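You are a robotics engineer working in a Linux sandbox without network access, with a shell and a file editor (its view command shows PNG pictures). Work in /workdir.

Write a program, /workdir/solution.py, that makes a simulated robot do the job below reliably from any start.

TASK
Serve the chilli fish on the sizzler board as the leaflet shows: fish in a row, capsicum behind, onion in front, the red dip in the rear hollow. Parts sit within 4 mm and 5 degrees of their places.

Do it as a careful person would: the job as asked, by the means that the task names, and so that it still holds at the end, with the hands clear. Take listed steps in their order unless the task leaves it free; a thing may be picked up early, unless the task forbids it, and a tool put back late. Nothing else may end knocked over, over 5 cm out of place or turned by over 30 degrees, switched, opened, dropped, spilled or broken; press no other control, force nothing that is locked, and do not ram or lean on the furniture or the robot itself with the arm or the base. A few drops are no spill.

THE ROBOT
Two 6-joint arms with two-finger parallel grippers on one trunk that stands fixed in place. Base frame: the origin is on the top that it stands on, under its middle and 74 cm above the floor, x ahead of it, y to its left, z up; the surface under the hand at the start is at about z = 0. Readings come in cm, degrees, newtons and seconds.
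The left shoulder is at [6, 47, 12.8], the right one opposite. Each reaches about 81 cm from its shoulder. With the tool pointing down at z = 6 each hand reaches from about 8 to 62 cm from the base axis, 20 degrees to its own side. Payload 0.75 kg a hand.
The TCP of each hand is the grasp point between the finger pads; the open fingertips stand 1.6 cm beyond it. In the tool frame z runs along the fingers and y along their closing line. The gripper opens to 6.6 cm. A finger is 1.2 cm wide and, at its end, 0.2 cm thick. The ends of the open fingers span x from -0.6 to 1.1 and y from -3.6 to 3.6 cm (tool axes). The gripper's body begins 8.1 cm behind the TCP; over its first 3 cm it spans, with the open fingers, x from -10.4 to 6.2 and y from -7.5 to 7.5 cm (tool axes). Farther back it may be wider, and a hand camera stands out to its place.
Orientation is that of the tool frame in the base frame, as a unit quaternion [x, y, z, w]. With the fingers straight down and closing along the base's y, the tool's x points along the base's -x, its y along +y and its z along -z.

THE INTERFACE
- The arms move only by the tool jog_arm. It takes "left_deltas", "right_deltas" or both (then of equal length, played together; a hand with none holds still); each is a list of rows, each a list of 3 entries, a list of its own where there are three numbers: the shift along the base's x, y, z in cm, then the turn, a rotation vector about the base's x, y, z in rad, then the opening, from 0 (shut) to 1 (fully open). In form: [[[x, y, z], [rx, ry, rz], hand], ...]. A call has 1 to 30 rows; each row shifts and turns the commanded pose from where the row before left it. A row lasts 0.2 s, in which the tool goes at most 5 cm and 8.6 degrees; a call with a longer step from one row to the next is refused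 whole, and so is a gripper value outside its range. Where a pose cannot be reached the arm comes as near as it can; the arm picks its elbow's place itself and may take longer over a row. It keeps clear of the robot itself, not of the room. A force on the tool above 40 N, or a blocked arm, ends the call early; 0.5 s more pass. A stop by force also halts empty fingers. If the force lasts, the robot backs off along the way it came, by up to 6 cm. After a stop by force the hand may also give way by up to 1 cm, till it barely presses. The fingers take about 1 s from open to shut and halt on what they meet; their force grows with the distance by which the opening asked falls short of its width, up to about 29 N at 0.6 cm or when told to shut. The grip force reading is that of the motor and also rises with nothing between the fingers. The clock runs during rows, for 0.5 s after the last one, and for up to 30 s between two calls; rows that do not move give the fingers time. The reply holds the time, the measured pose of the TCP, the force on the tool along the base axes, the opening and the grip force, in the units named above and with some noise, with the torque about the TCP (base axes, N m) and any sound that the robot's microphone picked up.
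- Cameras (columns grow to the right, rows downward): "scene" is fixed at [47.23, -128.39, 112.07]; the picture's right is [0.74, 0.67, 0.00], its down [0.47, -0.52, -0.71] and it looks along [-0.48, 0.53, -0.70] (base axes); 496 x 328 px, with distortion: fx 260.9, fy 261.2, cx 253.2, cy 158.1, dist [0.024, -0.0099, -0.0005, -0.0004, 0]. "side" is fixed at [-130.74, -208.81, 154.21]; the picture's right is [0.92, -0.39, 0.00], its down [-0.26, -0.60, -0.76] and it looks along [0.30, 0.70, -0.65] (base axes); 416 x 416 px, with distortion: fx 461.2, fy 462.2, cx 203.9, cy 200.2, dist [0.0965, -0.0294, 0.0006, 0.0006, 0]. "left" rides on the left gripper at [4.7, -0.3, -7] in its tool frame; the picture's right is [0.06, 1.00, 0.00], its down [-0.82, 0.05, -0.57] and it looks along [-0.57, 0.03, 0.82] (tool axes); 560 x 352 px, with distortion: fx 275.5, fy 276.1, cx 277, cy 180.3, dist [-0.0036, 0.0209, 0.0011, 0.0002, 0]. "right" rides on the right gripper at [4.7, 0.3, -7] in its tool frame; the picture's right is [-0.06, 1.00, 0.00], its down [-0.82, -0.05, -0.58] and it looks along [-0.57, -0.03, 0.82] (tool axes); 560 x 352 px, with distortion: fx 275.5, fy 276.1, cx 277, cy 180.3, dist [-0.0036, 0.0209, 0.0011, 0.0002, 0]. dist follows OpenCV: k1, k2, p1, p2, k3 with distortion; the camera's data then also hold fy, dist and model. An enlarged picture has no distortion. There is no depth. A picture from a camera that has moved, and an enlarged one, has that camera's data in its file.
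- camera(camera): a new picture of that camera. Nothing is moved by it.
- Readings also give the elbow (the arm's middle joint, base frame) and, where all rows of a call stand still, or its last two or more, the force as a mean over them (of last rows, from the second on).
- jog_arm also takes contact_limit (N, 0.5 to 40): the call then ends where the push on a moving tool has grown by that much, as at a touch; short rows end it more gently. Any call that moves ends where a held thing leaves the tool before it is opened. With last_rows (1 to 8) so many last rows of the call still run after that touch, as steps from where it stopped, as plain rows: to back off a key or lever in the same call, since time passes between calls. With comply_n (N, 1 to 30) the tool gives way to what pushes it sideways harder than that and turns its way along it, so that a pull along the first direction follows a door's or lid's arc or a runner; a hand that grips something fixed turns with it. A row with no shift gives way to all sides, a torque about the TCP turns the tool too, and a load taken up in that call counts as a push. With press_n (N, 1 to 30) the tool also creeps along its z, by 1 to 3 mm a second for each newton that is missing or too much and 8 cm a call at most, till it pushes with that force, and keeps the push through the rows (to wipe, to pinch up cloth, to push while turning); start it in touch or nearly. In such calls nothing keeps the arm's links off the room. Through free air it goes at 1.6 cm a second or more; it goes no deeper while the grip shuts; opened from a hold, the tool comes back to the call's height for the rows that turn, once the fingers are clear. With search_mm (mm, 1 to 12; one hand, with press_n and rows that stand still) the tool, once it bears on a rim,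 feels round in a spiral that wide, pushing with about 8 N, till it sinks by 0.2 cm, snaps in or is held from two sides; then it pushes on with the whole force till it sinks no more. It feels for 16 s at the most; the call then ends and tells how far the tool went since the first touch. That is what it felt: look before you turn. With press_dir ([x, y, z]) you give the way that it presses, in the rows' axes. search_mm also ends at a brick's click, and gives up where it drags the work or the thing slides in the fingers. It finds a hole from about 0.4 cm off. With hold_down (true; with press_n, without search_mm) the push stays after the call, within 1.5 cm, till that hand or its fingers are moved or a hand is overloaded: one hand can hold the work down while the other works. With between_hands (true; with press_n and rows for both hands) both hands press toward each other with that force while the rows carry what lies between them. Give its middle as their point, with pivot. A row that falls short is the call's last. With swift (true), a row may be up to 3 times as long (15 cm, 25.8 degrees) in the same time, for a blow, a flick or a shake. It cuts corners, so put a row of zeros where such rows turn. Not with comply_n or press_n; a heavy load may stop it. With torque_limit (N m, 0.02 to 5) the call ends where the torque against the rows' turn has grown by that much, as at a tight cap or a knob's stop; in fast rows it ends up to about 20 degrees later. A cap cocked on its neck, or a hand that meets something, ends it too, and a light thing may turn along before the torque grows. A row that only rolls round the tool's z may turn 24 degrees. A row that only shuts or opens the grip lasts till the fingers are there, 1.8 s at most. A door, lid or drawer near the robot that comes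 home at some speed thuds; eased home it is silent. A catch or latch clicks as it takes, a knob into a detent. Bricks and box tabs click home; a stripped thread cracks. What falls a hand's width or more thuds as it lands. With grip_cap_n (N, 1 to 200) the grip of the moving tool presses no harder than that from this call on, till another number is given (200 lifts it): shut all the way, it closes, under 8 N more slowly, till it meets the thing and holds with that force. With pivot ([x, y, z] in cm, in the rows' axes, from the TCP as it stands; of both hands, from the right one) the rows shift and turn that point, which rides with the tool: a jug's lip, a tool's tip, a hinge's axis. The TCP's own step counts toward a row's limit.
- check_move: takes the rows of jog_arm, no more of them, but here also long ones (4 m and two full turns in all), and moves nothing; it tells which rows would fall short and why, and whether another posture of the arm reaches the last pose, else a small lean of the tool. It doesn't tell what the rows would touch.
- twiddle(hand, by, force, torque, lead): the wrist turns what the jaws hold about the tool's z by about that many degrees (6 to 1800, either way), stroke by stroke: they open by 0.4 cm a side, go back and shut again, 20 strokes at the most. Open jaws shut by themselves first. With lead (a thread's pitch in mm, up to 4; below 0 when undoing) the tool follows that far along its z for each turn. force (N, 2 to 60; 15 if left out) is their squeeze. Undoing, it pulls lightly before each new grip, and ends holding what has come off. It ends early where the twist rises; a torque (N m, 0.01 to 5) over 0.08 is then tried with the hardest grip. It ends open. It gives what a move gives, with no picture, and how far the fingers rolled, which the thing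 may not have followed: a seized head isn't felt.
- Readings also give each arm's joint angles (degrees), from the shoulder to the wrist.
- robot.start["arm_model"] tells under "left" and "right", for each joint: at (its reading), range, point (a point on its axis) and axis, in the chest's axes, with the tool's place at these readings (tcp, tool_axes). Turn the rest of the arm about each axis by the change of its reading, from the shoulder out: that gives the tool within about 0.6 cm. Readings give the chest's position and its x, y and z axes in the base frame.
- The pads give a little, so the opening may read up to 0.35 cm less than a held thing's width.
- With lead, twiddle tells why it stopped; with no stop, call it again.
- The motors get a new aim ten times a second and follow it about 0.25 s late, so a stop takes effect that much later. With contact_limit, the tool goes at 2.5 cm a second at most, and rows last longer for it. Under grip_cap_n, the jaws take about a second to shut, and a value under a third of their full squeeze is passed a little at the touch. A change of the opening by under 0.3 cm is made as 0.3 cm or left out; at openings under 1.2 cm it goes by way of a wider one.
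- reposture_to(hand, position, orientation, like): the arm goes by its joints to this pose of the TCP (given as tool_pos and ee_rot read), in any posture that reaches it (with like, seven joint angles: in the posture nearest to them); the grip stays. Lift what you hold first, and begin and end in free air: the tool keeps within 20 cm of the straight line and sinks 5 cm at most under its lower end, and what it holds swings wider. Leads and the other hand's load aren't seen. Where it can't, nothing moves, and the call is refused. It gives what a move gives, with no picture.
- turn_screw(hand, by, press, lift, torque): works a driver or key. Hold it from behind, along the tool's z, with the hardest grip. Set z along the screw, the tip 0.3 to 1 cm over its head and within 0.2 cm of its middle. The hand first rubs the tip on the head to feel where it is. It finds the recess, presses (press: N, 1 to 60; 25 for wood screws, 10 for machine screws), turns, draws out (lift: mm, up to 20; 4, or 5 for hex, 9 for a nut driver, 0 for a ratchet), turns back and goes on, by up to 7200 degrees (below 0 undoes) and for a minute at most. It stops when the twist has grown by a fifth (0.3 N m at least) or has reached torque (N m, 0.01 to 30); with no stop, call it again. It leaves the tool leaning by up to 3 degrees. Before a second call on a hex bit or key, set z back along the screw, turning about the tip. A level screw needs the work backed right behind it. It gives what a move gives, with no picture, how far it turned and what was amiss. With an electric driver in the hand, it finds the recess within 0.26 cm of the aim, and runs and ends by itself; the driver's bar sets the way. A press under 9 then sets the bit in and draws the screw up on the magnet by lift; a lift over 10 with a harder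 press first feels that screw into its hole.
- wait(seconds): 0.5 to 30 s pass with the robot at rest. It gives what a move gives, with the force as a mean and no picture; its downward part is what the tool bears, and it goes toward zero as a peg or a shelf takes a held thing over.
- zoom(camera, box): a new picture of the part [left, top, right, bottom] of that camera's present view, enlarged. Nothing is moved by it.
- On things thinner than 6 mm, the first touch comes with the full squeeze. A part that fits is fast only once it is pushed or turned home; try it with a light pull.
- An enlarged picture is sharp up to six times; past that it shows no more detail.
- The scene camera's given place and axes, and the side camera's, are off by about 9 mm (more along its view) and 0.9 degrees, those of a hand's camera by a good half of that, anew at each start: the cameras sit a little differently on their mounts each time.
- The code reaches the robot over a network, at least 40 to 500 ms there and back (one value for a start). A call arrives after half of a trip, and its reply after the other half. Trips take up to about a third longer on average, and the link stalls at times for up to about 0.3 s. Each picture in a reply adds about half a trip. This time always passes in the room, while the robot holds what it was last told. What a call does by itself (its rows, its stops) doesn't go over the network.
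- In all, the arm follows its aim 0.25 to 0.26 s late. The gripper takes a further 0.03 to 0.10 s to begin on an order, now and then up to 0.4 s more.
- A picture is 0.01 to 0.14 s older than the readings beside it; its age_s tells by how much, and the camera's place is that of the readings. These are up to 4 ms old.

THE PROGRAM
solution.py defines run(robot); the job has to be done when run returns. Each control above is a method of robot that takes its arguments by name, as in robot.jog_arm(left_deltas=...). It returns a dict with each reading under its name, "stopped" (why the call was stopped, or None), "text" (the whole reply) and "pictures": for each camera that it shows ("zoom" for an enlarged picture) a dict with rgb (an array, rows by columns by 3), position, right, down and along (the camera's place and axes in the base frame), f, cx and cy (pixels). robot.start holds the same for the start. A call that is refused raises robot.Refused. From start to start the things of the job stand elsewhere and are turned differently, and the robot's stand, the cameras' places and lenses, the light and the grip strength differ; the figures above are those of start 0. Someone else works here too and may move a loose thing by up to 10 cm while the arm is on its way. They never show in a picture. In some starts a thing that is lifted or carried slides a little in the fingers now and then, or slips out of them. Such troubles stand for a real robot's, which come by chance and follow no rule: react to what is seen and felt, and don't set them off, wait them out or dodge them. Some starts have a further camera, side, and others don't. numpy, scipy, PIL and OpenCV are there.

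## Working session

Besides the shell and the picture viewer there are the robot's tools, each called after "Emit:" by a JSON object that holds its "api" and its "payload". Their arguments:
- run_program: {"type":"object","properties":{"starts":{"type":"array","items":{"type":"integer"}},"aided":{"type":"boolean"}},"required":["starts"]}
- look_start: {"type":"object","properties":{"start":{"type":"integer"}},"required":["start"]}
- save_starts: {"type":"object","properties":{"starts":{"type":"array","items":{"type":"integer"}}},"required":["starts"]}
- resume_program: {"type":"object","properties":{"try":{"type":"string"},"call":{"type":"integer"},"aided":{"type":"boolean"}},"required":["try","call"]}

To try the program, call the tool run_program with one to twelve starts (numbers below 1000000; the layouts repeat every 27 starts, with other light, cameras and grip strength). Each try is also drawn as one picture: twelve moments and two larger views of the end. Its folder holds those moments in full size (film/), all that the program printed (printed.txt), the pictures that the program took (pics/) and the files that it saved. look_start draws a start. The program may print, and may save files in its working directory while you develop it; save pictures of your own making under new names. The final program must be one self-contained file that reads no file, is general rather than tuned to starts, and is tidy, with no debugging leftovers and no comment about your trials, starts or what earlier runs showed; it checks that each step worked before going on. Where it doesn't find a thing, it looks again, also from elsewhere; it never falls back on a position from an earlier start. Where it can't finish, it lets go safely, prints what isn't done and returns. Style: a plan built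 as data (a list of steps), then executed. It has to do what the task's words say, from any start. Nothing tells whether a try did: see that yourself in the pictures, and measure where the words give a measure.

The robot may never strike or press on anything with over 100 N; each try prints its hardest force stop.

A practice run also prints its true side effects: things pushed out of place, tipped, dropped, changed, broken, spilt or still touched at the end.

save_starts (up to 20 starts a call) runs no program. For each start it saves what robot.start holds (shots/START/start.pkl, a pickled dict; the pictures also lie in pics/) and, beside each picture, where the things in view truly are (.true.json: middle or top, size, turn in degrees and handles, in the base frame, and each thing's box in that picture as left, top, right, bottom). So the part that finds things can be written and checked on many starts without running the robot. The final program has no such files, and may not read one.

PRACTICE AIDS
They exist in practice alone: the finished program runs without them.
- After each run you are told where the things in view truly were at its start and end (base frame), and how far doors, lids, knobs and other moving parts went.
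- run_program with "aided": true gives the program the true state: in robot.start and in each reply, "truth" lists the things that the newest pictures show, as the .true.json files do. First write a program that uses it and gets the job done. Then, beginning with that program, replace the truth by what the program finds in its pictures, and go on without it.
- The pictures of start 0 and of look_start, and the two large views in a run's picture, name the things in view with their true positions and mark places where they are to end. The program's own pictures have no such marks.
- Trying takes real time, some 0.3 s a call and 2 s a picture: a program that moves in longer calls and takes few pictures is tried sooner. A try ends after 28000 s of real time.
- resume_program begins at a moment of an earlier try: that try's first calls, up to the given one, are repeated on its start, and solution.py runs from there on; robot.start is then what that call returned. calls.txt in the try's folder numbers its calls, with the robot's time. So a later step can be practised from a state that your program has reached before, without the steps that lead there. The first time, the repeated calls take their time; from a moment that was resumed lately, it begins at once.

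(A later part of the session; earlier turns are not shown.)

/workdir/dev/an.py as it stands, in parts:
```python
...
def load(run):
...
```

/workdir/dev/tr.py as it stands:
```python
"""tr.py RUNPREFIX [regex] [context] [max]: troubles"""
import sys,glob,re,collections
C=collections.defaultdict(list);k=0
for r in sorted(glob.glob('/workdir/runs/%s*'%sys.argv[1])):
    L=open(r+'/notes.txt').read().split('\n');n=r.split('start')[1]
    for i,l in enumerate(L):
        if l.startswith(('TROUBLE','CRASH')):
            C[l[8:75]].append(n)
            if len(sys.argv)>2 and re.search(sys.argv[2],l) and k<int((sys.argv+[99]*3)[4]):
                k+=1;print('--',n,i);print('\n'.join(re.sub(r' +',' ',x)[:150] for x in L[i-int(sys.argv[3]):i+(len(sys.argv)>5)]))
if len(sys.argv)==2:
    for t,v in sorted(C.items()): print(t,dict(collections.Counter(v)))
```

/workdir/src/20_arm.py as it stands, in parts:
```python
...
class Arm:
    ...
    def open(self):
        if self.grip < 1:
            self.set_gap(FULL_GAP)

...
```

```bash
cd /workdir; python3 dev/tr.py 017 'was stopped' 7 9 | cut -c1-140; grep -h "was stopped" runs/017*/notes.txt | cut -c1-260 | head -3
```

```text
-- 1 216
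 align tray 0.92 36 0.08 [-0.03 0.01 -0.02 0.16 0.1 0.01]
 watch fish 0.87 47 0.01 [ 27.9 -24.83 0.4 ] -9.2 TRUE-est [ 0.09 0.08 -0.02] yaw -0.7 tilt 0 pic 253
 align tray 0.92 24 0.09 [-0.04 0.09 -0.03 0.1 0.04 0.01]
 watch fish 0.86 48 0.01 [ 27.9 -24.86 0.4 ] -9.2 TRUE-est [ 0.09 0.11 -0.02] yaw -0.7 tilt 0 pic 255
 at Room(opening=0.7, keep=0.35, cost=0.0) [ 0.08 -0.06 -0.07 0. 0. 0.01] [ 1.3 -0.5 1.3]
 shut 4.39 4.55 5.60
 feel 1 0.96 39 0.01 [-0.21 0.04 -0.07 0.08 0.51 0.34] tilt 0.7 gap 4.39 TRUE-est [ 0.2 -0.04 0.11] yaw -0.1 tilt 0 pic 258
-- 8 358
 align tray 0.00 0 0.30 [0. 0. 0. 0. 0. 0.]
 watch fish 0.84 50 0.01 [ 29.01 -34.75 0.39] -4.8 TRUE-est [ 0.09 -0.05 -0.02] yaw -0.5 tilt 0 pic 431
 align tray 0.00 0 0.30 [0. 0. 0. 0. 0. 0.]
 watch fish 0.86 49 0.01 [ 28.97 -34.78 0.37] -4.7 TRUE-est [ 0.13 -0.03 0.01] yaw -0.5 tilt 0 pic 433
 at Room(opening=0.7, keep=0.35, cost=0.0) [ 0.04 -0.03 -0.05 -0. 0. -0.01] [1.1 0.2 1.7]
 shut 4.45 4.55 3.90
 feel 1 0.93 41 0.01 [-0.2 0.05 -0.1 0.2 0.75 0.19] tilt 0.6 gap 4.45 TRUE-est [0.18 0.02 0.03] yaw -0.5 tilt 0 pic 436
-- 8 594
 align tray 0.91 19 0.30 [ 0.01 -0. 0. 0.02 -0. -0.04]
 watch capsicum 0.92 38 0.01 [ 42.76 -35.43 0.39] 77.9 TRUE-est [0.2 0.07 0.06] yaw -0.0 tilt 0 pic 707
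 align tray 0.80 16 0.30 [ 0.07 -0. 0.01 0.02 -0.01 -0.03]
 watch capsicum 0.90 38 0.01 [ 42.76 -35.45 0.4 ] 77.8 TRUE-est [0.21 0.09 0.05] yaw 0.0 tilt 0 pic 709
 at Room(opening=0.7, keep=0.35, cost=0.0) [-0.08 -0.04 -0.08 0. 0.01 -0. ] [ 0.4 -0.1 0.4]
 shut 3.23 3.60 4.10
GO FAILED 712 [-0.1 -0.02 -0.15 0.11 0.52 0.55] [ 43.36 -35.54 3.89] [ 0.1 -0.5 -1.5] 0.0 [13.13 32.62 84.14 7.27 88.65 26.63]
-- 8 841
 align tray 0.80 23 0.30 [-0. -0.08 -0.01 -0.01 -0.01 0.01]
 watch onion 0.94 38 0.03 [ 35.25 -25.31 0.38] -151.6 TRUE-est [-0.03 0.09 0.07] yaw 0.4 tilt 0 pic 981
 align tray 0.78 19 0.30 [-0. -0.07 -0.01 -0.01 -0.08 0.15]
 watch onion 0.92 37 0.03 [ 35.29 -25.27 0.33] -151.8 TRUE-est [-0.06 0.05 0.12] yaw 0.6 tilt 0 pic 983
 at Room(opening=0.27, keep=0.1, cost=2.0) [ 0.01 0.1 -0.09 0.01 -0. 0.01] [0.6 0.1 1.3]
 shut 3.65 3.60 4.30
GO FAILED 986 [-0.04 -0.07 -0.02 -0.15 0.23 -0.16] [ 35.16 -25.27 4.09] [-0.4 -0.1 -3. ] 0.0 [ 44.5 13.1 111.56 -16.1 56.76 -64.43]
-- 8 1512
 align dish 0.98 23 0.04 [ 0.17 -0.04 0.03 -0.07 0. 0.05]
 watch fish 0.68 34 0.02 [33.2 5.99 1.88] -8.0 TRUE-est [-0.01 0.09 -0. ] yaw -0.2 tilt 0 pic 1665
 align dish 0.76 16 0.05 [ 0.02 -0.01 0.01 0.05 -0.02 -0.05]
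 watch fish 0.72 37 0.02 [33.24 5.97 1.81] -8.6 TRUE-est [-0.04 0.11 0.07] yaw 0.4 tilt 0 pic 1667
 at Room(opening=0.27, keep=0.1, cost=2.0) [ 0.01 0.01 0.05 -0. -0. 0. ] [ 0.8 -1.6 2.3]
 shut 2.85 3.30 3.10
 feel 1 0.83 22 0.02 [ 0.04 0.07 -0.07 -0.2 1.17 2.17] tilt 1.2 gap 2.85 TRUE-est [-0.02 0.04 0.09] yaw -0.4 tilt 0 pic 1670
-- 8 1576
 align dish 0.92 62 0.03 [-0.04 -0.05 0.05 -0.09 -0.14 -0.03]
 watch fish 0.66 52 0.05 [32.7 -6.37 1.79] -1.3 TRUE-est [-0.04 0.04 0.09] yaw -1.9 tilt 0 pic 1737
 align dish 0.92 60 0.03 [-0.05 -0.17 0.03 -0.03 -0.12 -0.01]
 watch fish 0.61 44 0.04 [32.72 -6.33 1.75] -1.6 TRUE-est [-0.06 0.01 0.12] yaw -1.6 tilt 0 pic 1740
 at Room(opening=0.7, keep=0.35, cost=0.0) [ 0.02 0.01 0.02 -0. -0. -0. ] [-0.5 0.9 -3. ]
 shut 3.81 4.55 4.60
GO FAILED 1743 [-0.07 0.2 0.61 0.28 0.26 0.46] [32.79 -6.69 7.05] [ 0.3 1.1 -1.7] 0.0 [ 53.85 20.47 96.89 11.13 44.91 -38.75]
-- 9 270
 align tray 0.00 0 0.30 [0. 0. 0. 0. 0. 0.]
 watch fish 0.89 44 0.01 [ 34.3 -30.36 0.41] -4.8 TRUE-est [ 0.17 0.24 -0.03] yaw -0.4 tilt 0 pic 326
 align tray 0.00 0 0.30 [0. 0. 0. 0. 0. 0.]
 watch fish 0.86 41 0.01 [ 34.27 -30.3 0.41] -4.6 TRUE-est [ 0.2 0.18 -0.03] yaw -0.5 tilt 0 pic 328
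 at Room(opening=0.7, keep=0.35, cost=0.0) [-0.09 -0.02 -0.04 0. -0. -0. ] [1. 0.6 2.3]
 shut 4.44 4.55 4.10
GO FAILED 331 [-0.18 -0.11 -0.14 -0.16 0.2 0.14] [ 34.28 -30.65 4.03] [ 1.2 0.1 -0.9] 0.0 [ 13.8 2.39 132.59 43.7 43.05 75.37]
TROUBLE fish the right arm was stopped (stopped in row 5 (right hand): the held thing left the tool; the commanded pose is now the measured one)
TROUBLE fish the right arm was stopped (stopped in row 6 (right hand): the held thing left the tool; the commanded pose is now the measured one)
TROUBLE capsicum the right arm was stopped (stopped in row 3 (right hand): the held thing left the tool; the commanded pose is now the measured one)
```

```bash
cd /workdir; python3 dev/tr.py 017 'does not get where' 3 20 | cut -c1-170
```

```text
-- 1 902
 align board 0.93 78 0.09 [-0.01 -0.3 -0.05 -0.36 0.25 0.5 ]
 watch spoon 0.63 50 0.05 [25.82 8.22 1.36] -91.2 TRUE-est [ 0.11 -0.01 0.03] yaw -0.6 tilt 0 pic 989
GO FAILED 995 [-1.62 -0.04 -0.72 0.27 -6.58 -0.37] [18.29 10.17 15.3 ] [ 1.9 -2.4 0.1] 0.0 [ 76.52 5.44 97.56 -16.3 74.04 82.32]
-- 16 988
 shut 3.80 4.05 5.20
 feel 1 0.98 35 0.02 [ 0.03 -0.04 -0.07 -0.65 -1.2 0. ] tilt 1.2 gap 3.80 TRUE-est [-0.16 -0.09 0.06] yaw -93.0 tilt 0 pic 1007
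GO FAILED 1015 [ -0.5 -5.79 -0.85 -0.09 -0.07 -31.11] [24.75 -9.55 5.72] [-1. 4.4 0.4] 0.04457404666230723 [ 76.7 36.93 68.55 -21.35 68.14 -102.6 ]
-- 16 1102
find spoon 0.61 [15.2 47.2] 0.81
SURVEY, missing []
GO FAILED 1147 [-5.87 -0.17 -3.03 7.76 -5.99 14.5 ] [ 9.81 32.62 13.05] [ 0. -0.4 0.4] 0.6149824133798056 [ 76.44 -28.94 132.68 -18.32 86.43 124.24]
-- 25 775
 align board 0.92 49 0.06 [-0.06 0.05 0.01 -0.02 -0.01 -0.01]
 put down [ 0.03 -0.13 -0.78 -0.27 -0.23 -0.09] 0.00
GO FAILED 865 [-0.17 0.24 -0.66 0.98 0.66 0.12] [42.8 2.99 6.43] [ 3.3 -4. -1.6] 0.14104766310881944 [ 51.5 43.27 54.25 -5.81 74.13 -140.5 ]
-- 25 1267
find spoon 0.73 [15.6 48. ] 0.68
SURVEY, missing []
GO FAILED 1334 [ -2.84 1.86 -1.2 -3.53 -1.19 -11.24] [14.05 61.49 15.26] [0.6 0.8 0.6] 0.4805454010528827 [ -65.11 -29.95 131.91 13.27 89.2 -128.91]
-- 25 1461
find spoon 0.73 [15.6 48. ] 0.62
SURVEY, missing []
GO FAILED 1512 [-5.25 -0.69 -2.72 7.43 -5.33 14.19] [10.21 32.05 13.69] [ 1. -0.1 0.4] 0.5207315045337305 [ 76.46 -29.15 132.44 -16.99 89.18 125.92]
-- 7 47
 align board 0.86 30 0.27 [-0.06 -0.1 0.05 -0.33 -0.11 0.08]
 put over [-0.44 -0.22 -4.49 -0.5 -0.91 -0.31] 3.88
GO FAILED 73 [ 0.09 -0.07 1.77 -1.29 -1.39 -0.13] [45.72 2.56 8.52] [ 6.2 -5. -8.2] 0.9695867289124576 [ 41.9 54.71 35.8 20.25 85.64 -47.61]
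-- 7 485
 align dish 0.10 2 0.16 [ 0.07 0.18 0.03 0.03 -0.01 -0.01]
 put down [-0.07 -0.09 -0.56 0.2 0.01 0.03] 0.03
GO FAILED 607 [ 0.02 -0.25 -0.65 -0.69 -0.17 0.28] [34.23 7.68 3.35] [-2.7 -7.3 -0.5] 0.6745502416311072 [ 72.46 55.94 40.83 -31.4 74.99 -98.39]
-- 7 1025
 shut 3.82 4.05 4.60
 feel 1 0.92 32 0.01 [-0. -0.06 -0.04 -0.23 0.46 -0. ] tilt 0.7 gap 3.82 TRUE-est [ 0.27 -0.06 0.01] yaw -75.4 tilt 0 pic 1149
GO FAILED 1157 [ -0.07 -13.23 -1.2 -0.01 -0.06 -66.32] [ 28.19 -14.63 5.65] [-0.9 4.1 0.4] 0.3757478333788582 [ 76.76 41.41 63.07 -31.85 79.72 -75.45]
-- 7 1446
find spoon 0.54 [13.6 40.4] 0.60
SURVEY, missing []
GO FAILED 1563 [-13.79 1.83 -4.06 4.42 -8.54 5.44] [ 0. 32.66 14.16] [-0.7 0.3 0.4] 0.6749426142159534 [ 76.26 -33.26 129.82 -11.73 84.8 103.57]
-- 8 135
CHECK dish 0 0.50 2.4 t=255 (-0.0 0.3 0.0|-2|2)
LEG right [ 0. -6.75 1.3 ] 0.70 tip 0.59 lean 0 cost 6.2 [33.17 1.66] -> [32.67 1.68 1.4 ] -92
GO FAILED 165 [-0.13 3.29 -0.89 -0.15 -1.59 4.26] [24.36 2.66 9.21] [-0.1 -2.7 0.1] 0.0 [ 76.74 29.59 73.98 -20.99 73.74 3.05]
-- 8 669
 align dish 0.95 36 0.03 [ 0.03 -0.03 0.03 0.04 0.06 -0. ]
 put down [ 0.1 0.01 -0.71 0.2 0.02 -0.08] 0.01
GO FAILED 793 [ 0.02 0.2 0.61 0.36 -0.01 0.14] [37.18 5.48 5.47] [1.6 2.1 1.4] 0.1662047158612752 [ 57.87 46.12 55.17 7.1 61. 149.79]
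-- 8 910
 shut 5.42 5.60 8.20
 feel 1 0.97 46 0.03 [-0.04 -0.01 -0. -0.66 -0.8 0. ] tilt 1.2 gap 5.41 TRUE-est [ 0.12 0.05 -0.03] yaw -97.6 tilt 0 pic 1060
GO FAILED 1067 [ -2.86 -10.72 -1.35 -0.18 0.24 -53.78] [ 21.66 -11.43 6.67] [-0.7 3. -1.2] 0.3086956968114999 [ 76.81 36.86 65.96 -20.7 80.93 -76.76]
-- 8 1310
find spoon 0.59 [15.2 47.6] 0.80
SURVEY, missing []
GO FAILED 1458 [-5.55 -0.39 -2.74 7.77 -5.67 14.58] [10.12 32.29 13.45] [0.3 0.7 0.6] 0.5464265628975638 [ 76.48 -28.47 131.79 -17.77 87.5 125. ]
-- 8 1352
 shut 3.82 4.05 4.10
 feel 1 0.93 35 0.01 [-0. -0.11 -0.07 -0.2 -0.39 0. ] tilt 0.8 gap 3.82 TRUE-est [0.17 0.13 0.01] yaw -105.4 tilt 1 pic 1495
GO FAILED 1503 [ -0.87 -25.32 -1.31 -0.2 0.1 -100.97] [ 22.12 -15.93 5.51] [-1. 1.9 -0.4] 0.34789355686950013 [ 76.63 29.45 84.25 -22.77 87.25 -43.12]
-- 8 1708
 align dish 0.99 26 0.10 [-0.01 -0.01 0.03 0.06 -0.02 0.07]
 put down [ 0.14 0.09 -0.83 -0.07 0.07 -2.12] 0.35
GO FAILED 1896 [ 0.17 -0.34 -0.75 -1. 0.23 -0.26] [33.13 2.53 4.7 ] [-1.7 1.4 14.6] 0.004394820433169855 [ 61.98 41.21 61.57 0.77 65.82 -23.58]
```

```bash
cd /workdir; python3 - <<'EOF'
import pickle
s=pickle.load(open('shots/0/start.pkl','rb'));print(s['arm_model']['left']['range'],s['arm_model']['right']['range'])
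EOF
python3 dev/tr.py 017 '(capsicum|onion|lime|dish|board) is not where|do not get down|did not close|does not lie|no room|out of the' 3 30 | cut -c1-150
```

```text
[[-175.0, 175.0], [-104.0, 70.0], [0.0, 0.0], [2.0, 178.0], [-175.0, 175.0], [-105.0, 126.0], [-175.0, 175.0]] [[-175.0, 175.0], [-104.0, 70.0], [0.0, 0.0], [2.0, 178.0], [-175.0, 175.0], [-105.0, 126.0], [-175.0, 175.0]]
-- 1 483
 watch capsicum 0.91 38 0.01 [ 43.29 -34.47 0.39] 178.2 TRUE-est [0.03 0.01 0.06] yaw -0.1 tilt 0 pic 545
 at Room(opening=0.7, keep=0.35, cost=0.0) [-0.16 -0.03 -0.02 0. 0. -0. ] [-2.9 -2.3 0.8]
 shut 2.32 3.60 4.60
-- 1 519
 watch capsicum 0.96 38 0.07 [ 43.27 -34.67 0.39] 176.2 TRUE-est [0.06 0.03 0.06] yaw -0.0 tilt 0 pic 580
 align tray 0.96 32 0.24 [-0.56 -1.16 0.48 -1.36 0.09 -0.27]
 watch capsicum 0.31 38 0.06 [ 43.86 -33.51 0.39] 176.6 TRUE-est [-0.52 -1.13 0.06] yaw -0.5 tilt 0 pic 584
-- 16 97
 align board 0.25 5 0.30 [-0.07 0.01 0.01 0.01 0.03 0.02]
 watch dish 0.95 42 0.14 [36.98 7.08 1.5 ] -98.6 TRUE-est [-0.16 0.11 -0. ] yaw 0.9 tilt 0 pic 122
 at Room(opening=0.45, keep=0.2, cost=0.6) [-0.07 0.13 -0.33 0.01 0.01 0. ] [-3.6 4.2 12.2]
-- 16 413
 watch capsicum 0.73 38 0.04 [24.81 -5.1 1.93] -125.8 TRUE-est [-0.06 -0.04 0.12] yaw -1.0 tilt 0 pic 459
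 at Room(opening=0.7, keep=0.35, cost=0.0) [-0.04 0.02 0.22 -0.01 0. 0. ] [-1.3 4.5 0.1]
 shut 0.00 3.60 26.60
-- 16 537
 align board 0.47 10 0.30 [ 0. -0. -0. 0.03 -0. 0.12]
 watch onion 0.93 38 0.03 [25.08 -5.4 2.07] 143.4 TRUE-est [-0.04 0.07 -0.02] yaw -0.3 tilt 0 pic 588
 at Room(opening=0.7, keep=0.35, cost=0.0) [-0. -0.25 0.22 -0.01 -0.01 -0. ] [ 0.1 -0.4 -2.5]
-- 16 585
 align board 0.98 33 0.22 [-0.04 -0.04 0.04 -0.05 -0.11 -0.01]
 watch onion 0.95 38 0.05 [25.17 -5.24 2.1 ] 143.2 TRUE-est [-0.12 -0.08 -0.05] yaw -0.1 tilt 0 pic 634
 at Room(opening=0.7, keep=0.35, cost=0.0) [ 0.19 -0.07 0.31 -0.01 -0.01 0.01] [-1.5 2.3 0.9]
-- 16 626
LEG left [0. 0.25 0.8 ] 3.60 tip 0.35 lean 0 cost 7.9 [25.11 -5.29] -> [33.13 12.15 1.85] -95
 align dish 0.99 53 0.11 [-0. 0.2 -0.04 -0.23 0.29 0.05]
 align board 0.40 65 0.04 [ 0.03 0.32 0.04 -0.01 -0.03 -2.47]
-- 25 411
 set [-0.06 -0.04 -0.02 0.21 0.42 0.12] [0. 1.1 0.8]
 align tray 0.82 45 0.10 [-0. 0.43 0.07 0.06 -0.23 0.25]
 watch capsicum 0.44 38 0.05 [27.55 -8.66 0.42] 53.2 TRUE-est [-0.18 0.84 0.03] yaw 2.1 tilt 0 pic 491
-- 7 433
 at Room(opening=0.7, keep=0.35, cost=0.0) [-0.01 0.05 -0.1 0. -0. -0. ] [0.5 0.4 1. ]
 shut 3.65 3.60 6.40
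 feel 1 0.92 30 0.02 [-0.06 0.08 0.11 -0.57 -0.77 3.9 ] tilt 1.1 gap 3.65 TRUE-est [-0.15 0.05 -0.01] yaw 0.3 tilt 1 pic 548
-- 7 1108
 align dish 0.00 0 0.30 [0. 0. 0. 0. 0. 0.]
 align board 0.98 52 0.05 [-0.03 -0.07 0.01 0.07 0.04 0.09]
 watch lime 0.34 41 0.04 [ 28.45 -14.59 1.37] 87.9 TRUE-est [-0.2 0.31 0.38] yaw -77.0 tilt 24 pic 1245
-- 7 1177
 align dish 0.39 8 0.23 [ 0.08 -0.05 0.03 0.07 -0.1 -0.13]
 align board 0.98 45 0.06 [ 0.06 -0.19 0.02 -0.12 -0.01 -0.14]
 watch lime 0.30 41 0.04 [ 28.46 -14.57 1.43] 16.7 TRUE-est [-0.2 0.29 0.32] yaw -5.8 tilt 24 pic 1308
-- 8 98
 watch dish 0.96 60 0.11 [33.14 1.87 1.76] -95.3 TRUE-est [-0.1 -0.2 -0.06] yaw 1.2 tilt 2 pic 120
 align board 0.78 16 0.28 [-0.02 0.34 -0.22 1.28 -0.2 -0.13]
 watch dish 0.42 43 0.17 [33.29 0.81 1.47] -94.9 TRUE-est [-0.28 0.85 0.23] yaw 0.8 tilt 2 pic 123
-- 8 205
 align board 0.25 6 0.30 [ 0.09 -0. -0.01 -0.02 -0.03 -0.05]
 watch dish 0.97 41 0.10 [33.07 1.8 1.38] -92.2 TRUE-est [-0.26 -0.04 0.02] yaw 0.0 tilt 0 pic 247
 at Room(opening=0.45, keep=0.2, cost=0.6) [ 0.13 -0.01 -0.31 0. -0. 0.01] [-4.6 2.4 14.3]
-- 8 531
CHECK fish 1 0.11 0.0 t=899 (0.0 0.1 0.1|-1|0)
 align tray 0.68 114 0.06 [ 0.02 0.8 -0. 0.21 0.24 -0.45]
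 watch capsicum 0.48 38 0.04 [ 42.94 -35.65 0.47] 68.8 TRUE-est [-0.02 0.28 -0.02] yaw 9.0 tilt 0 pic 645
-- 8 728
 watch capsicum 0.92 37 0.07 [ 42.62 -35.28 0.34] 78.1 TRUE-est [0.12 0.02 0.01] yaw -0.3 tilt 0 pic 854
 align tray 0.92 30 0.26 [-0.17 -0.96 0.62 -1.82 0.42 -0.15]
 watch capsicum 0.16 37 0.08 [ 42.49 -35.23 0.36] 70.5 TRUE-est [ 0.24 -0.03 -0.01] yaw 7.2 tilt 0 pic 858
-- 8 1448
LEG left [0. 0.08 1.3 ] 3.30 tip 1.10 lean 10 cost 10.0 [33.23 6.04] -> [33.09 5.93 1.85] -1
 align dish 0.91 37 0.05 [ 0.03 0. 0.03 -0.01 0.09 0.01]
 watch fish 0.89 49 0.02 [33.24 6.04 1.84] -7.1 TRUE-est [-0.06 0.04 0.04] yaw -1.1 tilt 0 pic 1602
-- 8 1636
 watch fish 0.75 47 0.01 [33.02 -6.3 1.79] -6.7 TRUE-est [-0.04 0.18 0.08] yaw -0.4 tilt 0 pic 1812
 at Room(opening=0.7, keep=0.35, cost=0.0) [ 0.08 -0.04 -0.06 -0. 0. -0. ] [ 2.1 2.1 -0.5]
 shut 3.74 4.55 3.10
-- 8 1951
 align dish 0.98 27 0.07 [ 0.01 0.02 -0. -0.02 0.02 0.01]
 put near [ 0.01 -0.01 -2.75 0.09 -0.27 0.07] 0.02
 feel 11 0.33 30 0.04 [ 0.35 0.36 0.06 -19.75 6.66 -1.01] tilt 21.3 gap 3.95 TRUE-est [-0.52 0.84 -0.65] yaw -3.2 tilt 0 pic 2164
-- 8 2228
CHECK onion 0 0.13 0.2 t=4216 (0.0 -0.1 0.1|0|0)
 align dish 0.97 47 0.03 [ 0.16 0.09 0.07 0.02 -0.19 -0.16]
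 watch onion 0.41 34 0.04 [28.77 -3.25 1.84] -10.5 TRUE-est [-0.15 0.75 0.11] yaw -81.7 tilt 0 pic 2464
-- 8 2258
SURVEY, missing []
 align dish 0.95 22 0.07 [ 0.12 0.03 0.04 0.03 -0.12 -0.08]
 watch onion 0.31 34 0.06 [28.93 -2.89 1.84] -14.9 TRUE-est [-0.31 0.39 0.11] yaw -77.2 tilt 0 pic 2494
-- 8 2499
CHECK onion 0 0.13 0.2 t=4735 (0.0 -0.1 0.1|0|0)
 align dish 0.96 48 0.04 [ 0.09 -0. 0.08 0.08 -0.02 -0.22]
 watch onion 0.45 33 0.04 [28.9 -3.05 1.85] -11.0 TRUE-est [-0.28 0.55 0.1 ] yaw -81.2 tilt 0 pic 2732
-- 9 1145
 align dish 0.67 14 0.19 [ 0.08 0.13 0.06 0.2 -0.26 0.11]
 align board 0.96 90 0.04 [ 0. -0.36 0.09 -0.11 0.14 0.57]
 watch lime 0.23 41 0.06 [ 29.03 -10.62 1.47] -3.3 TRUE-est [ 0.54 -0.15 -0.02] yaw 43.1 tilt 0 pic 1261
```

```bash
cd /workdir; grep -E "^(CHECK|TROUBLE|ROUND|LEG)" runs/017_start8/notes.txt | grep -v -i "spoon" | sed -E 's/ +/ /g; s/cost [0-9.]+ //; s/TROUBLE/TR/; s/CHECK/C/' | cut -c1-100 | awk '/^C/{printf "\n%s",$0;next}{printf " ## %s",$0}' | cut -c1-210 | sed -n '1,95p'
```

```text
 ## ROUND 0
C dish 0 37.05 82.0 t=84 far ## LEG left [0. 6.75 1.3 ] 0.70 tip 0.73 lean 14 [33.32 38.75] -> [32.75 1.71 1.4 ] -92
C dish 1 0.49 2.4 t=190 (-0.0 0.3 0.0|-2|2) ## LEG left [ 0. -6.75 1.3 ] 0.70 tip 0.59 lean 0 [33.15 1.66] -> [32.66 1.68 1.4 ] -92 ## TR dish the dish is not where it was
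C dish 0 0.50 2.4 t=255 (-0.0 0.3 0.0|-2|2) ## LEG right [ 0. -6.75 1.3 ] 0.70 tip 0.59 lean 0 [33.17 1.66] -> [32.67 1.68 1.4 ] -92 ## TR dish the right hand does not get where it should
C dish 0 0.50 2.4 t=324 (-0.0 0.3 0.0|-2|2) ## LEG left [ 0. -6.75 1.3 ] 0.70 tip 0.73 lean 14 [33.16 1.65] -> [32.67 1.68 1.4 ] -92
C dish 1 0.45 0.0 t=384 (-0.1 0.1 0.0|0|0) ## LEG left [ 0. -6.75 1.3 ] 0.70 tip 0.73 lean 14 [33.08 1.84] -> [32.67 1.68 1.4 ] -92 ## TR dish the fingers do not get down beside the dish
C dish 0 0.17 0.2 t=458 (-0.1 0.1 0.0|0|0)
C fish 0 38.69 11.3 t=465 far ## LEG right [0. 0.2 1.3] 4.55 tip 0.90 lean 29 [ 28.83 -28.48] -> [33.12 9.97 1.85] -1
C fish 1 0.44 2.4 t=510 (-0.2 -0.4 0.1|1|0) ## LEG left [0. 0.2 1.3] 4.55 tip 0.60 lean 0 [32.77 10.23] -> [33.12 9.97 1.85] -1
C fish 2 0.30 2.7 t=547 (-0.1 -0.1 0.1|-3|0) ## LEG left [0. 0.2 1.3] 4.55 tip 0.60 lean 0 [33.09 10.27] -> [33.12 9.97 1.85] -1
C fish 3 0.29 2.5 t=581 (-0.1 -0.1 0.1|-2|0) ## LEG left [0. 0.2 1.3] 4.55 tip 0.60 lean 0 [33.04 10.25] -> [33.12 9.97 1.85] -1
C fish 4 0.36 0.3 t=614 (-0.1 -0.2 0.1|0|0) ## LEG left [0. 0.2 1.3] 4.55 tip 0.60 lean 0 [32.97 10.3 ] -> [33.12 9.97 1.85] -1
C fish 5 0.17 1.7 t=649 (-0.0 -0.1 0.1|-1|0)
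C fish 0 40.84 3.3 t=655 far ## LEG right [0. 0.2 1.3] 4.55 tip 0.81 lean 20 [ 28.97 -34.77] -> [32.98 5.87 1.85] -1 ## TR fish the right arm was stopped (stopped in row 6 (right hand): the held thing left the 
C fish 0 35.76 7.8 t=708 far ## LEG right [0. 0.2 1.3] 4.55 tip 0.70 lean -10 [ 21.93 -28.18] -> [33.02 5.81 1.85] -2
C fish 1 0.06 1.0 t=708 (-0.1 -0.0 0.1|-1|0)
C fish 0 37.34 29.8 t=708 far ## LEG right [0. 0.2 1.3] 4.55 tip 0.70 lean -10 [ 31.67 -35.61] -> [32.87 1.72 1.85] -2
C fish 1 0.19 3.5 t=708 (0.1 -0.1 0.1|-3|0) ## LEG left [0. 0.2 1.3] 4.55 tip 0.60 lean 0 [32.81 1.54] -> [32.87 1.72 1.85] -2
C fish 2 0.21 0.2 t=862 (-0.1 -0.2 0.1|1|0) ## LEG left [0. 0.2 1.3] 4.55 tip 0.60 lean 0 [32.66 1.71] -> [32.87 1.72 1.85] -2
C fish 3 0.07 1.7 t=893 (-0.1 -0.1 0.1|-1|0)
C fish 0 34.56 17.6 t=899 far ## LEG right [0. 0.2 1.3] 4.55 tip 0.60 lean 0 [ 21.94 -35.22] -> [32.72 -2.38 1.85] -2
C fish 1 0.10 0.1 t=899 (0.0 -0.1 0.1|-1|0)
C fish 0 36.27 18.2 t=899 far ## LEG right [0. 0.2 1.3] 4.55 tip 0.70 lean 10 [ 21.74 -41.09] -> [32.57 -6.48 1.85] -2
C fish 1 0.11 0.0 t=899 (0.0 0.1 0.1|-1|0) ## TR capsicum the capsicum is not where it was
C capsicum 0 41.93 169.6 t=1062 far ## LEG right [0. 0.25 0.8 ] 3.60 tip 0.85 lean 29 [ 42.78 -35.45] -> [37.21 6.11 1.85] -91 ## TR capsicum the right arm was stopped (stopped in row 3 (right hand): the held t
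C capsicum 0 55.52 16.5 t=1191 far ## LEG right [0. 0. 1.6] 2.45 tip 1.56 lean 20 [ 32.62 -49.22] -> [37.21 6.11 1.85] -91 ## TR capsicum the right hand does not get where it should
C capsicum 0 41.88 169.8 t=1348 far ## LEG right [0. 0. 1.6] 2.45 tip 1.56 lean -20 [ 42.6 -35.42] -> [37.22 6.11 1.85] -91 ## TR capsicum the capsicum is not where it was
C capsicum 0 33.06 169.6 t=1422 far ## LEG right [0. 0.25 0.8 ] 3.60 tip 0.35 lean 0 [ 42.59 -35.48] -> [36.8 -2.93 1.85] -92
C capsicum 1 0.12 0.6 t=1422 (-0.0 -0.1 0.1|0|0)
C onion 0 42.09 90.0 t=1422 far ## LEG right [0. 0.25 0.8 ] 3.60 tip 0.56 lean 20 [ 36.63 -35.01] -> [28.93 6.37 1.85] -92
C onion 1 0.39 0.1 t=1549 (0.1 -0.3 0.1|0|0) ## LEG left [0. 0.25 0.8 ] 3.60 tip 0.35 lean 0 [28.57 6.23] -> [28.93 6.37 1.85] -92
C onion 2 0.10 0.8 t=1581 (0.0 0.2 0.1|0|0)
C onion 0 23.69 59.6 t=1585 far ## LEG right [0. 0.25 0.8 ] 3.60 tip 0.65 lean 10 [ 35.27 -25.36] -> [28.6 -2.63 1.85] -92 ## TR onion the right arm was stopped (stopped in row 3 (right hand): the held thing le
C onion 0 23.82 59.3 t=1640 far ## LEG right [0. 0.25 0.8 ] 3.60 tip 0.55 lean 0 [ 35.06 -25.54] -> [28.61 -2.61 1.85] -91
C onion 1 0.05 0.6 t=1640 (-0.1 0.2 0.1|0|0)
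C soy dip 0 43.92 0.0 t=1710 far ## LEG left [0. 0. 3.3] 5.60 tip 2.41 lean 20 [32.14 27.34] -> [ 21.86 -11.6 2. ] 147 ## TR soy dip the left hand does not get where it should
C onion 0 1.84 27.3 t=1796 (-1.4 1.2 0.1|-27|0) ## TR onion there is no way to bring the onion to its place
C onion 0 1.83 25.7 t=1849 (-1.4 1.2 0.1|-27|0) ## TR onion there is no way to bring the onion to its place
C onion 0 1.84 26.6 t=1904 (-1.4 1.2 0.1|-27|0) ## TR onion there is no way to bring the onion to its place
C onion 0 1.83 26.5 t=1955 (-1.4 1.2 0.1|-27|0) ## TR onion there is no way to bring the onion to its place
C soy dip 0 43.94 0.0 t=2005 far ## LEG left [0. 0. 3.3] 5.60 tip 2.41 lean 20 [32.27 27.34] -> [ 21.86 -11.6 2. ] 57
C soy dip 1 8.73 0.0 t=2045 far ## LEG right [0. 0. 3.3] 5.60 tip 2.20 lean 0 [ 21.9 -11.67] -> [ 29.18 -16.49 1.4 ] -92
C soy dip 2 0.07 0.0 t=2045 (-0.2 -0.1 0.0|0|0)
C chilli dip 0 48.75 0.0 t=2105 far ## LEG left [0. 0. 3.3] 5.60 tip 2.41 lean 20 [41.75 31.66] -> [ 21.86 -11.6 2. ] 57
C chilli dip 1 15.01 0.0 t=2149 far ## LEG right [0. 0. 3.3] 5.60 tip 2.20 lean 0 [ 22.03 -11.74] -> [ 36.18 -16.76 1.4 ] -62
C chilli dip 2 0.07 0.0 t=2149 (-0.0 0.1 0.0|0|0) ## LEG right [2.3 0. 0.9] 1.40 tip 0.40 lean 0 [ 36.69 -43.4 ] -> [22.31 2.39 1.4 ] -92
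C lime 0 52.01 0.0 t=2446 far ## LEG left [0. 0. 1.9] 4.05 tip 1.40 lean 29 [23.87 35.75] -> [ 22.4 -16.23 1.4 ] 132 ## TR lime the left hand does not get where it should
C lime 0 52.03 0.0 t=2587 far ## LEG left [0. 0. 1.9] 4.05 tip 1.40 lean 29 [23.85 35.77] -> [ 22.44 -16.23 1.4 ] 87
C lime 1 0.13 0.0 t=2628 (-0.1 0.2 0.0|0|0) ## ROUND 0.60
C dish 0 0.27 0.3 t=2644 (-0.1 0.0 0.0|0|0)
C fish 0 0.27 1.9 t=2649 (-0.1 0.1 0.1|-1|0)
C fish 0 0.18 7.1 t=2651 (-0.2 0.2 0.1|-6|0) ## LEG left [0. 0.08 1.3 ] 3.30 tip 1.10 lean 10 [33.23 6.04] -> [33.09 5.93 1.85] -1 ## TR fish there is no room for the fingers at the fish
C fish 0 0.19 5.0 t=2762 (-0.2 0.2 0.1|-6|0) ## LEG left [0. 0.08 1.3 ] 3.30 tip 1.10 lean 10 [33.22 5.98] -> [33.08 5.86 1.85] -1 ## TR fish the left arm was stopped (stopped in row 1 (left hand): the held thi
C fish 0 12.36 0.3 t=2871 (1.1 0.3 0.1|4|0) ## LEG right [ 0. -0.2 1.7] 4.55 tip 1.66 lean -20 [32.69 -6.51] -> [33.08 5.85 1.85] -1 ## TR fish the right arm was stopped (stopped in row 3 (right hand): the held
C fish 0 12.12 4.0 t=3004 (1.1 0.2 0.1|4|0) ## LEG right [ 0. -0.2 1.7] 4.55 tip 1.66 lean 20 [33.02 -6.28] -> [33.1 5.84 1.85] -1 ## TR fish the fingers did not close on the fish as they should
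C fish 0 7.69 11.6 t=3137 (-0.1 -0.1 0.1|-1|0) ## LEG right [0. 0.2 1.3] 4.55 tip 1.10 lean -10 [32.81 -5.93] -> [32.97 1.75 1.85] -1 ## TR fish the right hand does not get where it should
C fish 0 0.23 3.2 t=3290 (-0.3 -0.1 0.1|-3|0)
C fish 0 0.07 0.5 t=3290 (-0.1 -0.1 0.1|-1|0)
C fish 0 1.00 16.6 t=3290 (-1.1 0.2 0.1|-16|0) ## LEG right [0. 0.2 1.3] 4.55 tip 1.00 lean 0 [32.96 -5.46] -> [32.71 -6.42 1.85] -1
C fish 1 0.09 1.1 t=3290 (-0.1 0.1 0.1|1|0)
C capsicum 0 9.05 0.6 t=3290 far ## LEG left [0. 0.25 0.8 ] 3.60 tip 0.56 lean 20 [36.83 -2.9 ] -> [37.22 6.14 1.85] -91
C capsicum 1 0.12 0.9 t=3420 (-0.1 -0.3 0.1|0|0)
C capsicum 0 46.50 17.0 t=3428 far ## LEG right [0. 0. 1.4] 2.45 tip 1.31 lean 20 [ 32.38 -49.13] -> [36.92 -2.85 1.85] -91
C capsicum 1 0.04 0.2 t=3428 (-0.0 -0.1 0.1|-1|0)
C onion 0 1.74 31.3 t=3428 (-1.6 0.8 0.1|-30|0) ## LEG left [0. 0. 1.4] 2.45 tip 0.85 lean 0 [29.86 7.94] -> [29.02 6.41 1.85] -91
C onion 1 0.13 0.1 t=3519 (0.0 -0.1 0.1|0|0)
C onion 0 0.06 0.3 t=3521 (-0.1 0.1 0.1|0|0)
C soy dip 0 0.19 0.0 t=3530 (-0.2 -0.0 0.0|0|0)
C chilli dip 0 0.10 0.0 t=3530 (-0.0 0.1 0.0|0|0)
C fish 0 3.21 1.8 t=3661 (-0.3 -0.1 0.1|-3|0) ## LEG right [ 0. -0.2 1.7] 4.55 tip 1.66 lean 20 [33.53 4.9 ] -> [32.97 1.74 1.85] -1 ## TR fish the fish does not lie in the fingers as it should
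C fish 0 0.66 3.1 t=3778 (-0.7 -0.2 0.1|-3|0) ## LEG left [0. 0.2 1.3] 4.55 tip 0.60 lean 0 [32.79 2.4 ] -> [32.98 1.76 1.85] -1
C fish 1 0.20 0.8 t=3854 (0.0 -0.1 0.1|0|0)
C lime 0 0.12 0.0 t=4082 (-0.1 0.2 0.0|0|0) ## ROUND 0.70
C dish 0 0.29 0.2 t=4120 (-0.1 0.1 0.0|0|0)
C fish 0 0.40 3.9 t=4125 (-0.2 0.1 0.1|-4|0) ## LEG left [0. 0.2 1.3] 4.55 tip 0.60 lean 0 [33.32 10.41] -> [33.25 10.01 1.85] -2
C fish 1 0.28 0.8 t=4161 (-0.1 -0.2 0.1|0|0)
C fish 0 0.26 4.4 t=4166 (0.1 0.2 0.1|3|0) ## LEG left [0. 0.08 1.7 ] 3.30 tip 1.55 lean -10 [33.26 5.71] -> [33.1 5.92 1.85] -2
C fish 1 0.09 1.1 t=4199 (-0.0 0.1 0.1|0|0)
C fish 0 0.14 1.6 t=4204 (0.0 -0.1 0.1|0|0)
C fish 0 0.13 0.2 t=4205 (-0.1 -0.1 0.1|-1|0)
C fish 0 0.08 1.4 t=4207 (-0.1 0.1 0.1|1|0)
C capsicum 0 0.14 1.8 t=4212 (-0.1 -0.2 0.1|2|0)
C capsicum 0 0.07 1.6 t=4216 (-0.0 -0.1 0.1|-1|0)
C onion 0 0.13 0.2 t=4216 (0.0 -0.1 0.1|0|0) ## TR onion the onion is not where it was ## TR onion the onion is not where it was
C onion 0 0.04 0.4 t=4358 (-0.1 0.1 0.1|0|0)
C soy dip 0 0.11 0.0 t=4358 (-0.2 -0.0 0.0|0|0)
C chilli dip 0 0.17 0.0 t=4358 (-0.0 0.1 0.0|0|0)
C lime 0 0.11 0.0 t=4659 (-0.1 0.2 0.0|0|0) ## ROUND 0.70
C dish 0 0.31 0.3 t=4697 (-0.1 0.1 0.0|0|0)
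C fish 0 0.29 1.3 t=4702 (-0.1 -0.2 0.1|0|0)
C fish 0 0.08 1.2 t=4707 (-0.0 0.1 0.1|0|0)
C fish 0 0.16 1.7 t=4711 (0.0 -0.1 0.1|0|0)
C fish 0 0.15 0.5 t=4713 (-0.1 -0.1 0.1|-1|0)
C fish 0 0.11 1.1 t=4718 (-0.1 0.1 0.1|1|0)
C capsicum 0 0.14 2.0 t=4731 (-0.1 -0.2 0.1|2|0)
```

```bash
cd /workdir; n=$(grep -n "CHECK fish 2 0.30" runs/017_start8/notes.txt | cut -d: -f1); sed -n "$((n-2)),$((n+58))p" runs/017_start8/notes.txt | sed -E 's/ +/ /g' | cut -c1-135
```

```text
 align dish 0.97 97 0.03 [-0.03 0.01 -0.04 0.04 -0.02 0.05]
 watch fish 0.76 51 0.03 [33.08 10.27 1.91] -4.7 TRUE-est [-0.02 -0.19 -0.03] yaw -0.5 tilt 0 pic 339
CHECK fish 2 0.30 2.7 t=547 (-0.1 -0.1 0.1|-3|0)
LEG left [0. 0.2 1.3] 4.55 tip 0.60 lean 0 cost 5.0 [33.09 10.27] -> [33.12 9.97 1.85] -1
 align dish 0.99 98 0.04 [-0.01 -0.01 -0.02 0. 0. -0.03]
 watch fish 0.71 52 0.04 [33.11 10.27 1.9 ] -5.0 TRUE-est [-0.04 -0.19 -0.02] yaw -0.2 tilt 0 pic 341
 align dish 0.98 80 0.03 [-0.02 0.01 0.04 0.04 -0.03 0.01]
 watch fish 0.74 57 0.03 [33.09 10.25 1.82] -5.6 TRUE-est [-0.02 -0.17 0.05] yaw 0.4 tilt 0 pic 345
 align dish 0.99 54 0.04 [-0.01 0.01 0.04 -0.02 -0.03 0.01]
 watch fish 0.74 57 0.03 [33.08 10.19 1.77] -4.2 TRUE-est [-0.02 -0.11 0.1 ] yaw -1.0 tilt 0 pic 348
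 at Room(opening=0.7, keep=0.35, cost=0.0) [-0.06 -0. -0.16 0.01 0.01 -0. ] [ 0.3 -0.9 -1.3]
 shut 4.38 4.55 3.80
 feel 1 0.94 40 0.04 [-0.23 -0.17 -0.18 -0.96 0.02 2.09] tilt 0.9 gap 4.38 TRUE-est [-0.04 -0.08 0.19] yaw -1.4 tilt 0 pic 352
 feel 1 0.94 40 0.04 [-0.22 -0.17 -0.17 -0.89 0.28 1.9 ] tilt 0.9 gap 4.38 TRUE-est [-0.03 -0.03 0.15] yaw -1.8 tilt 0 pic 355
 put over [ 0.03 0.11 -1.05 -0.28 -0.33 0.43] 0.02
 feel 1 0.93 40 0.04 [-0.22 -0.17 -0.18 -0.72 0.26 1.9 ] tilt 1.1 gap 4.38 TRUE-est [ 0.03 -0.11 0.14] yaw -1.5 tilt 1 pic 357
 put near [-0. -0.09 -1.06 0.12 -0.09 -0.29] 0.02
 feel 1 0.94 40 0.04 [-0.22 -0.17 -0.18 -0.91 0.09 1.87] tilt 1.2 gap 4.38 TRUE-est [ 0.03 -0.11 0.21] yaw -1.2 tilt 1 pic 360
 put down [ 0.01 0.05 -0.89 -0.04 0.07 0.05] 0.02
 set [-0.05 -0.15 0.02 -0.04 -0.08 0.04] [ 0.9 -0.5 1.6]
 align dish 0.97 100 0.03 [ 0.01 0.1 -0.05 0.02 -0.02 0.02]
 watch fish 0.78 51 0.03 [33.04 10.25 1.9 ] -4.5 TRUE-est [ 0.02 -0.17 -0.03] yaw 0.3 tilt 0 pic 367
CHECK fish 3 0.29 2.5 t=581 (-0.1 -0.1 0.1|-2|0)
LEG left [0. 0.2 1.3] 4.55 tip 0.60 lean 0 cost 5.0 [33.04 10.25] -> [33.12 9.97 1.85] -1
 align dish 0.98 98 0.04 [ 0.02 -0. -0.02 -0. -0.01 -0.01]
 watch fish 0.72 54 0.03 [33.07 10.27 1.89] -4.3 TRUE-est [-0. -0.19 -0.02] yaw 0.1 tilt 0 pic 369
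 align dish 0.99 80 0.03 [-0.02 -0.04 0.05 0.01 0.03 -0.03]
 watch fish 0.72 54 0.04 [33.05 10.24 1.83] -2.5 TRUE-est [ 0.02 -0.16 0.05] yaw -1.7 tilt 0 pic 373
 align dish 0.97 49 0.04 [-0.02 0.02 0.02 -0.06 0.06 0.07]
 watch fish 0.78 58 0.03 [33.04 10.18 1.79] -2.9 TRUE-est [ 0.03 -0.1 0.09] yaw -1.3 tilt 0 pic 375
 at Room(opening=0.7, keep=0.35, cost=0.0) [-0.07 -0.07 0.1 -0. -0. 0.01] [1.2 0. 1.6]
 shut 4.35 4.55 4.60
 feel 1 0.92 40 0.04 [-0. -0.17 -0.16 -1.05 0.24 1.48] tilt 1.2 gap 4.35 TRUE-est [ 0.01 -0.07 0.18] yaw -0.1 tilt 1 pic 378
 feel 1 0.92 40 0.04 [ 0. -0.16 -0.15 -0.68 0.09 1.17] tilt 0.5 gap 4.35 TRUE-est [-0.01 -0.05 0.18] yaw -0.4 tilt 0 pic 381
 put over [ 0.08 -0.09 -1.06 -0.47 -0.26 0.81] 0.02
 feel 1 0.91 40 0.04 [ 0.01 -0.16 -0.15 -0.97 0.12 1.05] tilt 1.4 gap 4.35 TRUE-est [ 0.03 -0.04 0.19] yaw -0.2 tilt 1 pic 383
 put near [-0.09 -0.03 -1.1 0.17 -0.11 -0.05] 0.02
 feel 1 0.90 40 0.04 [ 0.01 -0.16 -0.15 -0.9 0.29 0.98] tilt 1.2 gap 4.35 TRUE-est [ 0.02 -0.08 0.19] yaw -0.2 tilt 0 pic 387
 put down [ 0. 0.06 -0.99 0.09 -0.03 0.02] 0.02
 set [ 0.09 -0.14 0.15 -0.4 -0.5 0.01] [0. 0.4 4.7]
 align dish 0.97 100 0.03 [ 0.03 0.07 -0.06 0.07 -0.05 -0.02]
 watch fish 0.77 55 0.03 [32.97 10.3 1.91] -1.7 TRUE-est [-0. -0.22 -0.03] yaw -0.5 tilt 0 pic 394
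CHECK fish 4 0.36 0.3 t=614 (-0.1 -0.2 0.1|0|0)
LEG left [0. 0.2 1.3] 4.55 tip 0.60 lean 0 cost 5.0 [32.97 10.3 ] -> [33.12 9.97 1.85] -1
 align dish 0.99 97 0.04 [-0.03 -0. 0. -0.06 0.03 -0.01]
 watch fish 0.76 53 0.03 [32.96 10.29 1.89] -2.4 TRUE-est [ 0. -0.21 -0.01] yaw 0.2 tilt 0 pic 396
 align dish 0.97 81 0.03 [ 0.01 0.02 0.04 0.07 -0.02 -0.03]
 watch fish 0.79 56 0.03 [32.96 10.26 1.82] -1.4 TRUE-est [ 0.01 -0.18 0.06] yaw -0.8 tilt 0 pic 400
 align dish 0.99 49 0.04 [ 0.02 0.01 0.03 -0.04 0.14 0.05]
 watch fish 0.78 56 0.03 [32.95 10.21 1.78] -1.0 TRUE-est [ 0.02 -0.13 0.1 ] yaw -1.2 tilt 0 pic 403
 at Room(opening=0.7, keep=0.35, cost=0.0) [ 0.03 -0.06 0.06 0. 0. 0. ] [-0.7 0.3 -1.5]
 shut 4.45 4.55 4.50
 feel 1 0.87 43 0.04 [ 0.01 -0.09 -0.1 -0.75 -0.32 1.63] tilt 0.9 gap 4.45 TRUE-est [-0.03 -0.09 0.12] yaw -1.1 tilt 1 pic 406
 feel 1 0.91 43 0.04 [ 0.01 -0.08 -0.09 -0.98 -0.61 1.57] tilt 1.0 gap 4.45 TRUE-est [-0.02 -0.16 0.12] yaw -1.1 tilt 0 pic 409
 put over [ 0.05 -0.1 -0.97 -0.04 -0.24 0.03] 0.02
 feel 1 0.90 43 0.04 [ 0.01 -0.08 -0.08 -1.09 -0.4 1.39] tilt 1.2 gap 4.45 TRUE-est [ 0.02 -0.18 0.13] yaw -0.9 tilt 0 pic 411
 put near [ 0.03 0.03 -0.97 -0.03 -0.08 0.28] 0.02
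 feel 1 0.91 43 0.04 [ 0.01 -0.08 -0.08 -0.93 -0.45 1.5 ] tilt 0.8 gap 4.45 TRUE-est [ 0.02 -0.19 0.1 ] yaw -1.4 tilt 0 pic 415
 put down [ 0.02 -0.04 -0.71 -0.28 -0.15 -0.15] 0.02
 set [ 0.01 -0.04 0.06 -0.28 -0.31 -0.16] [ 0.7 -0.4 1.1]
 align dish 0.96 101 0.03 [ 0.02 0.09 -0.05 0.03 -0.05 -0.04]
```

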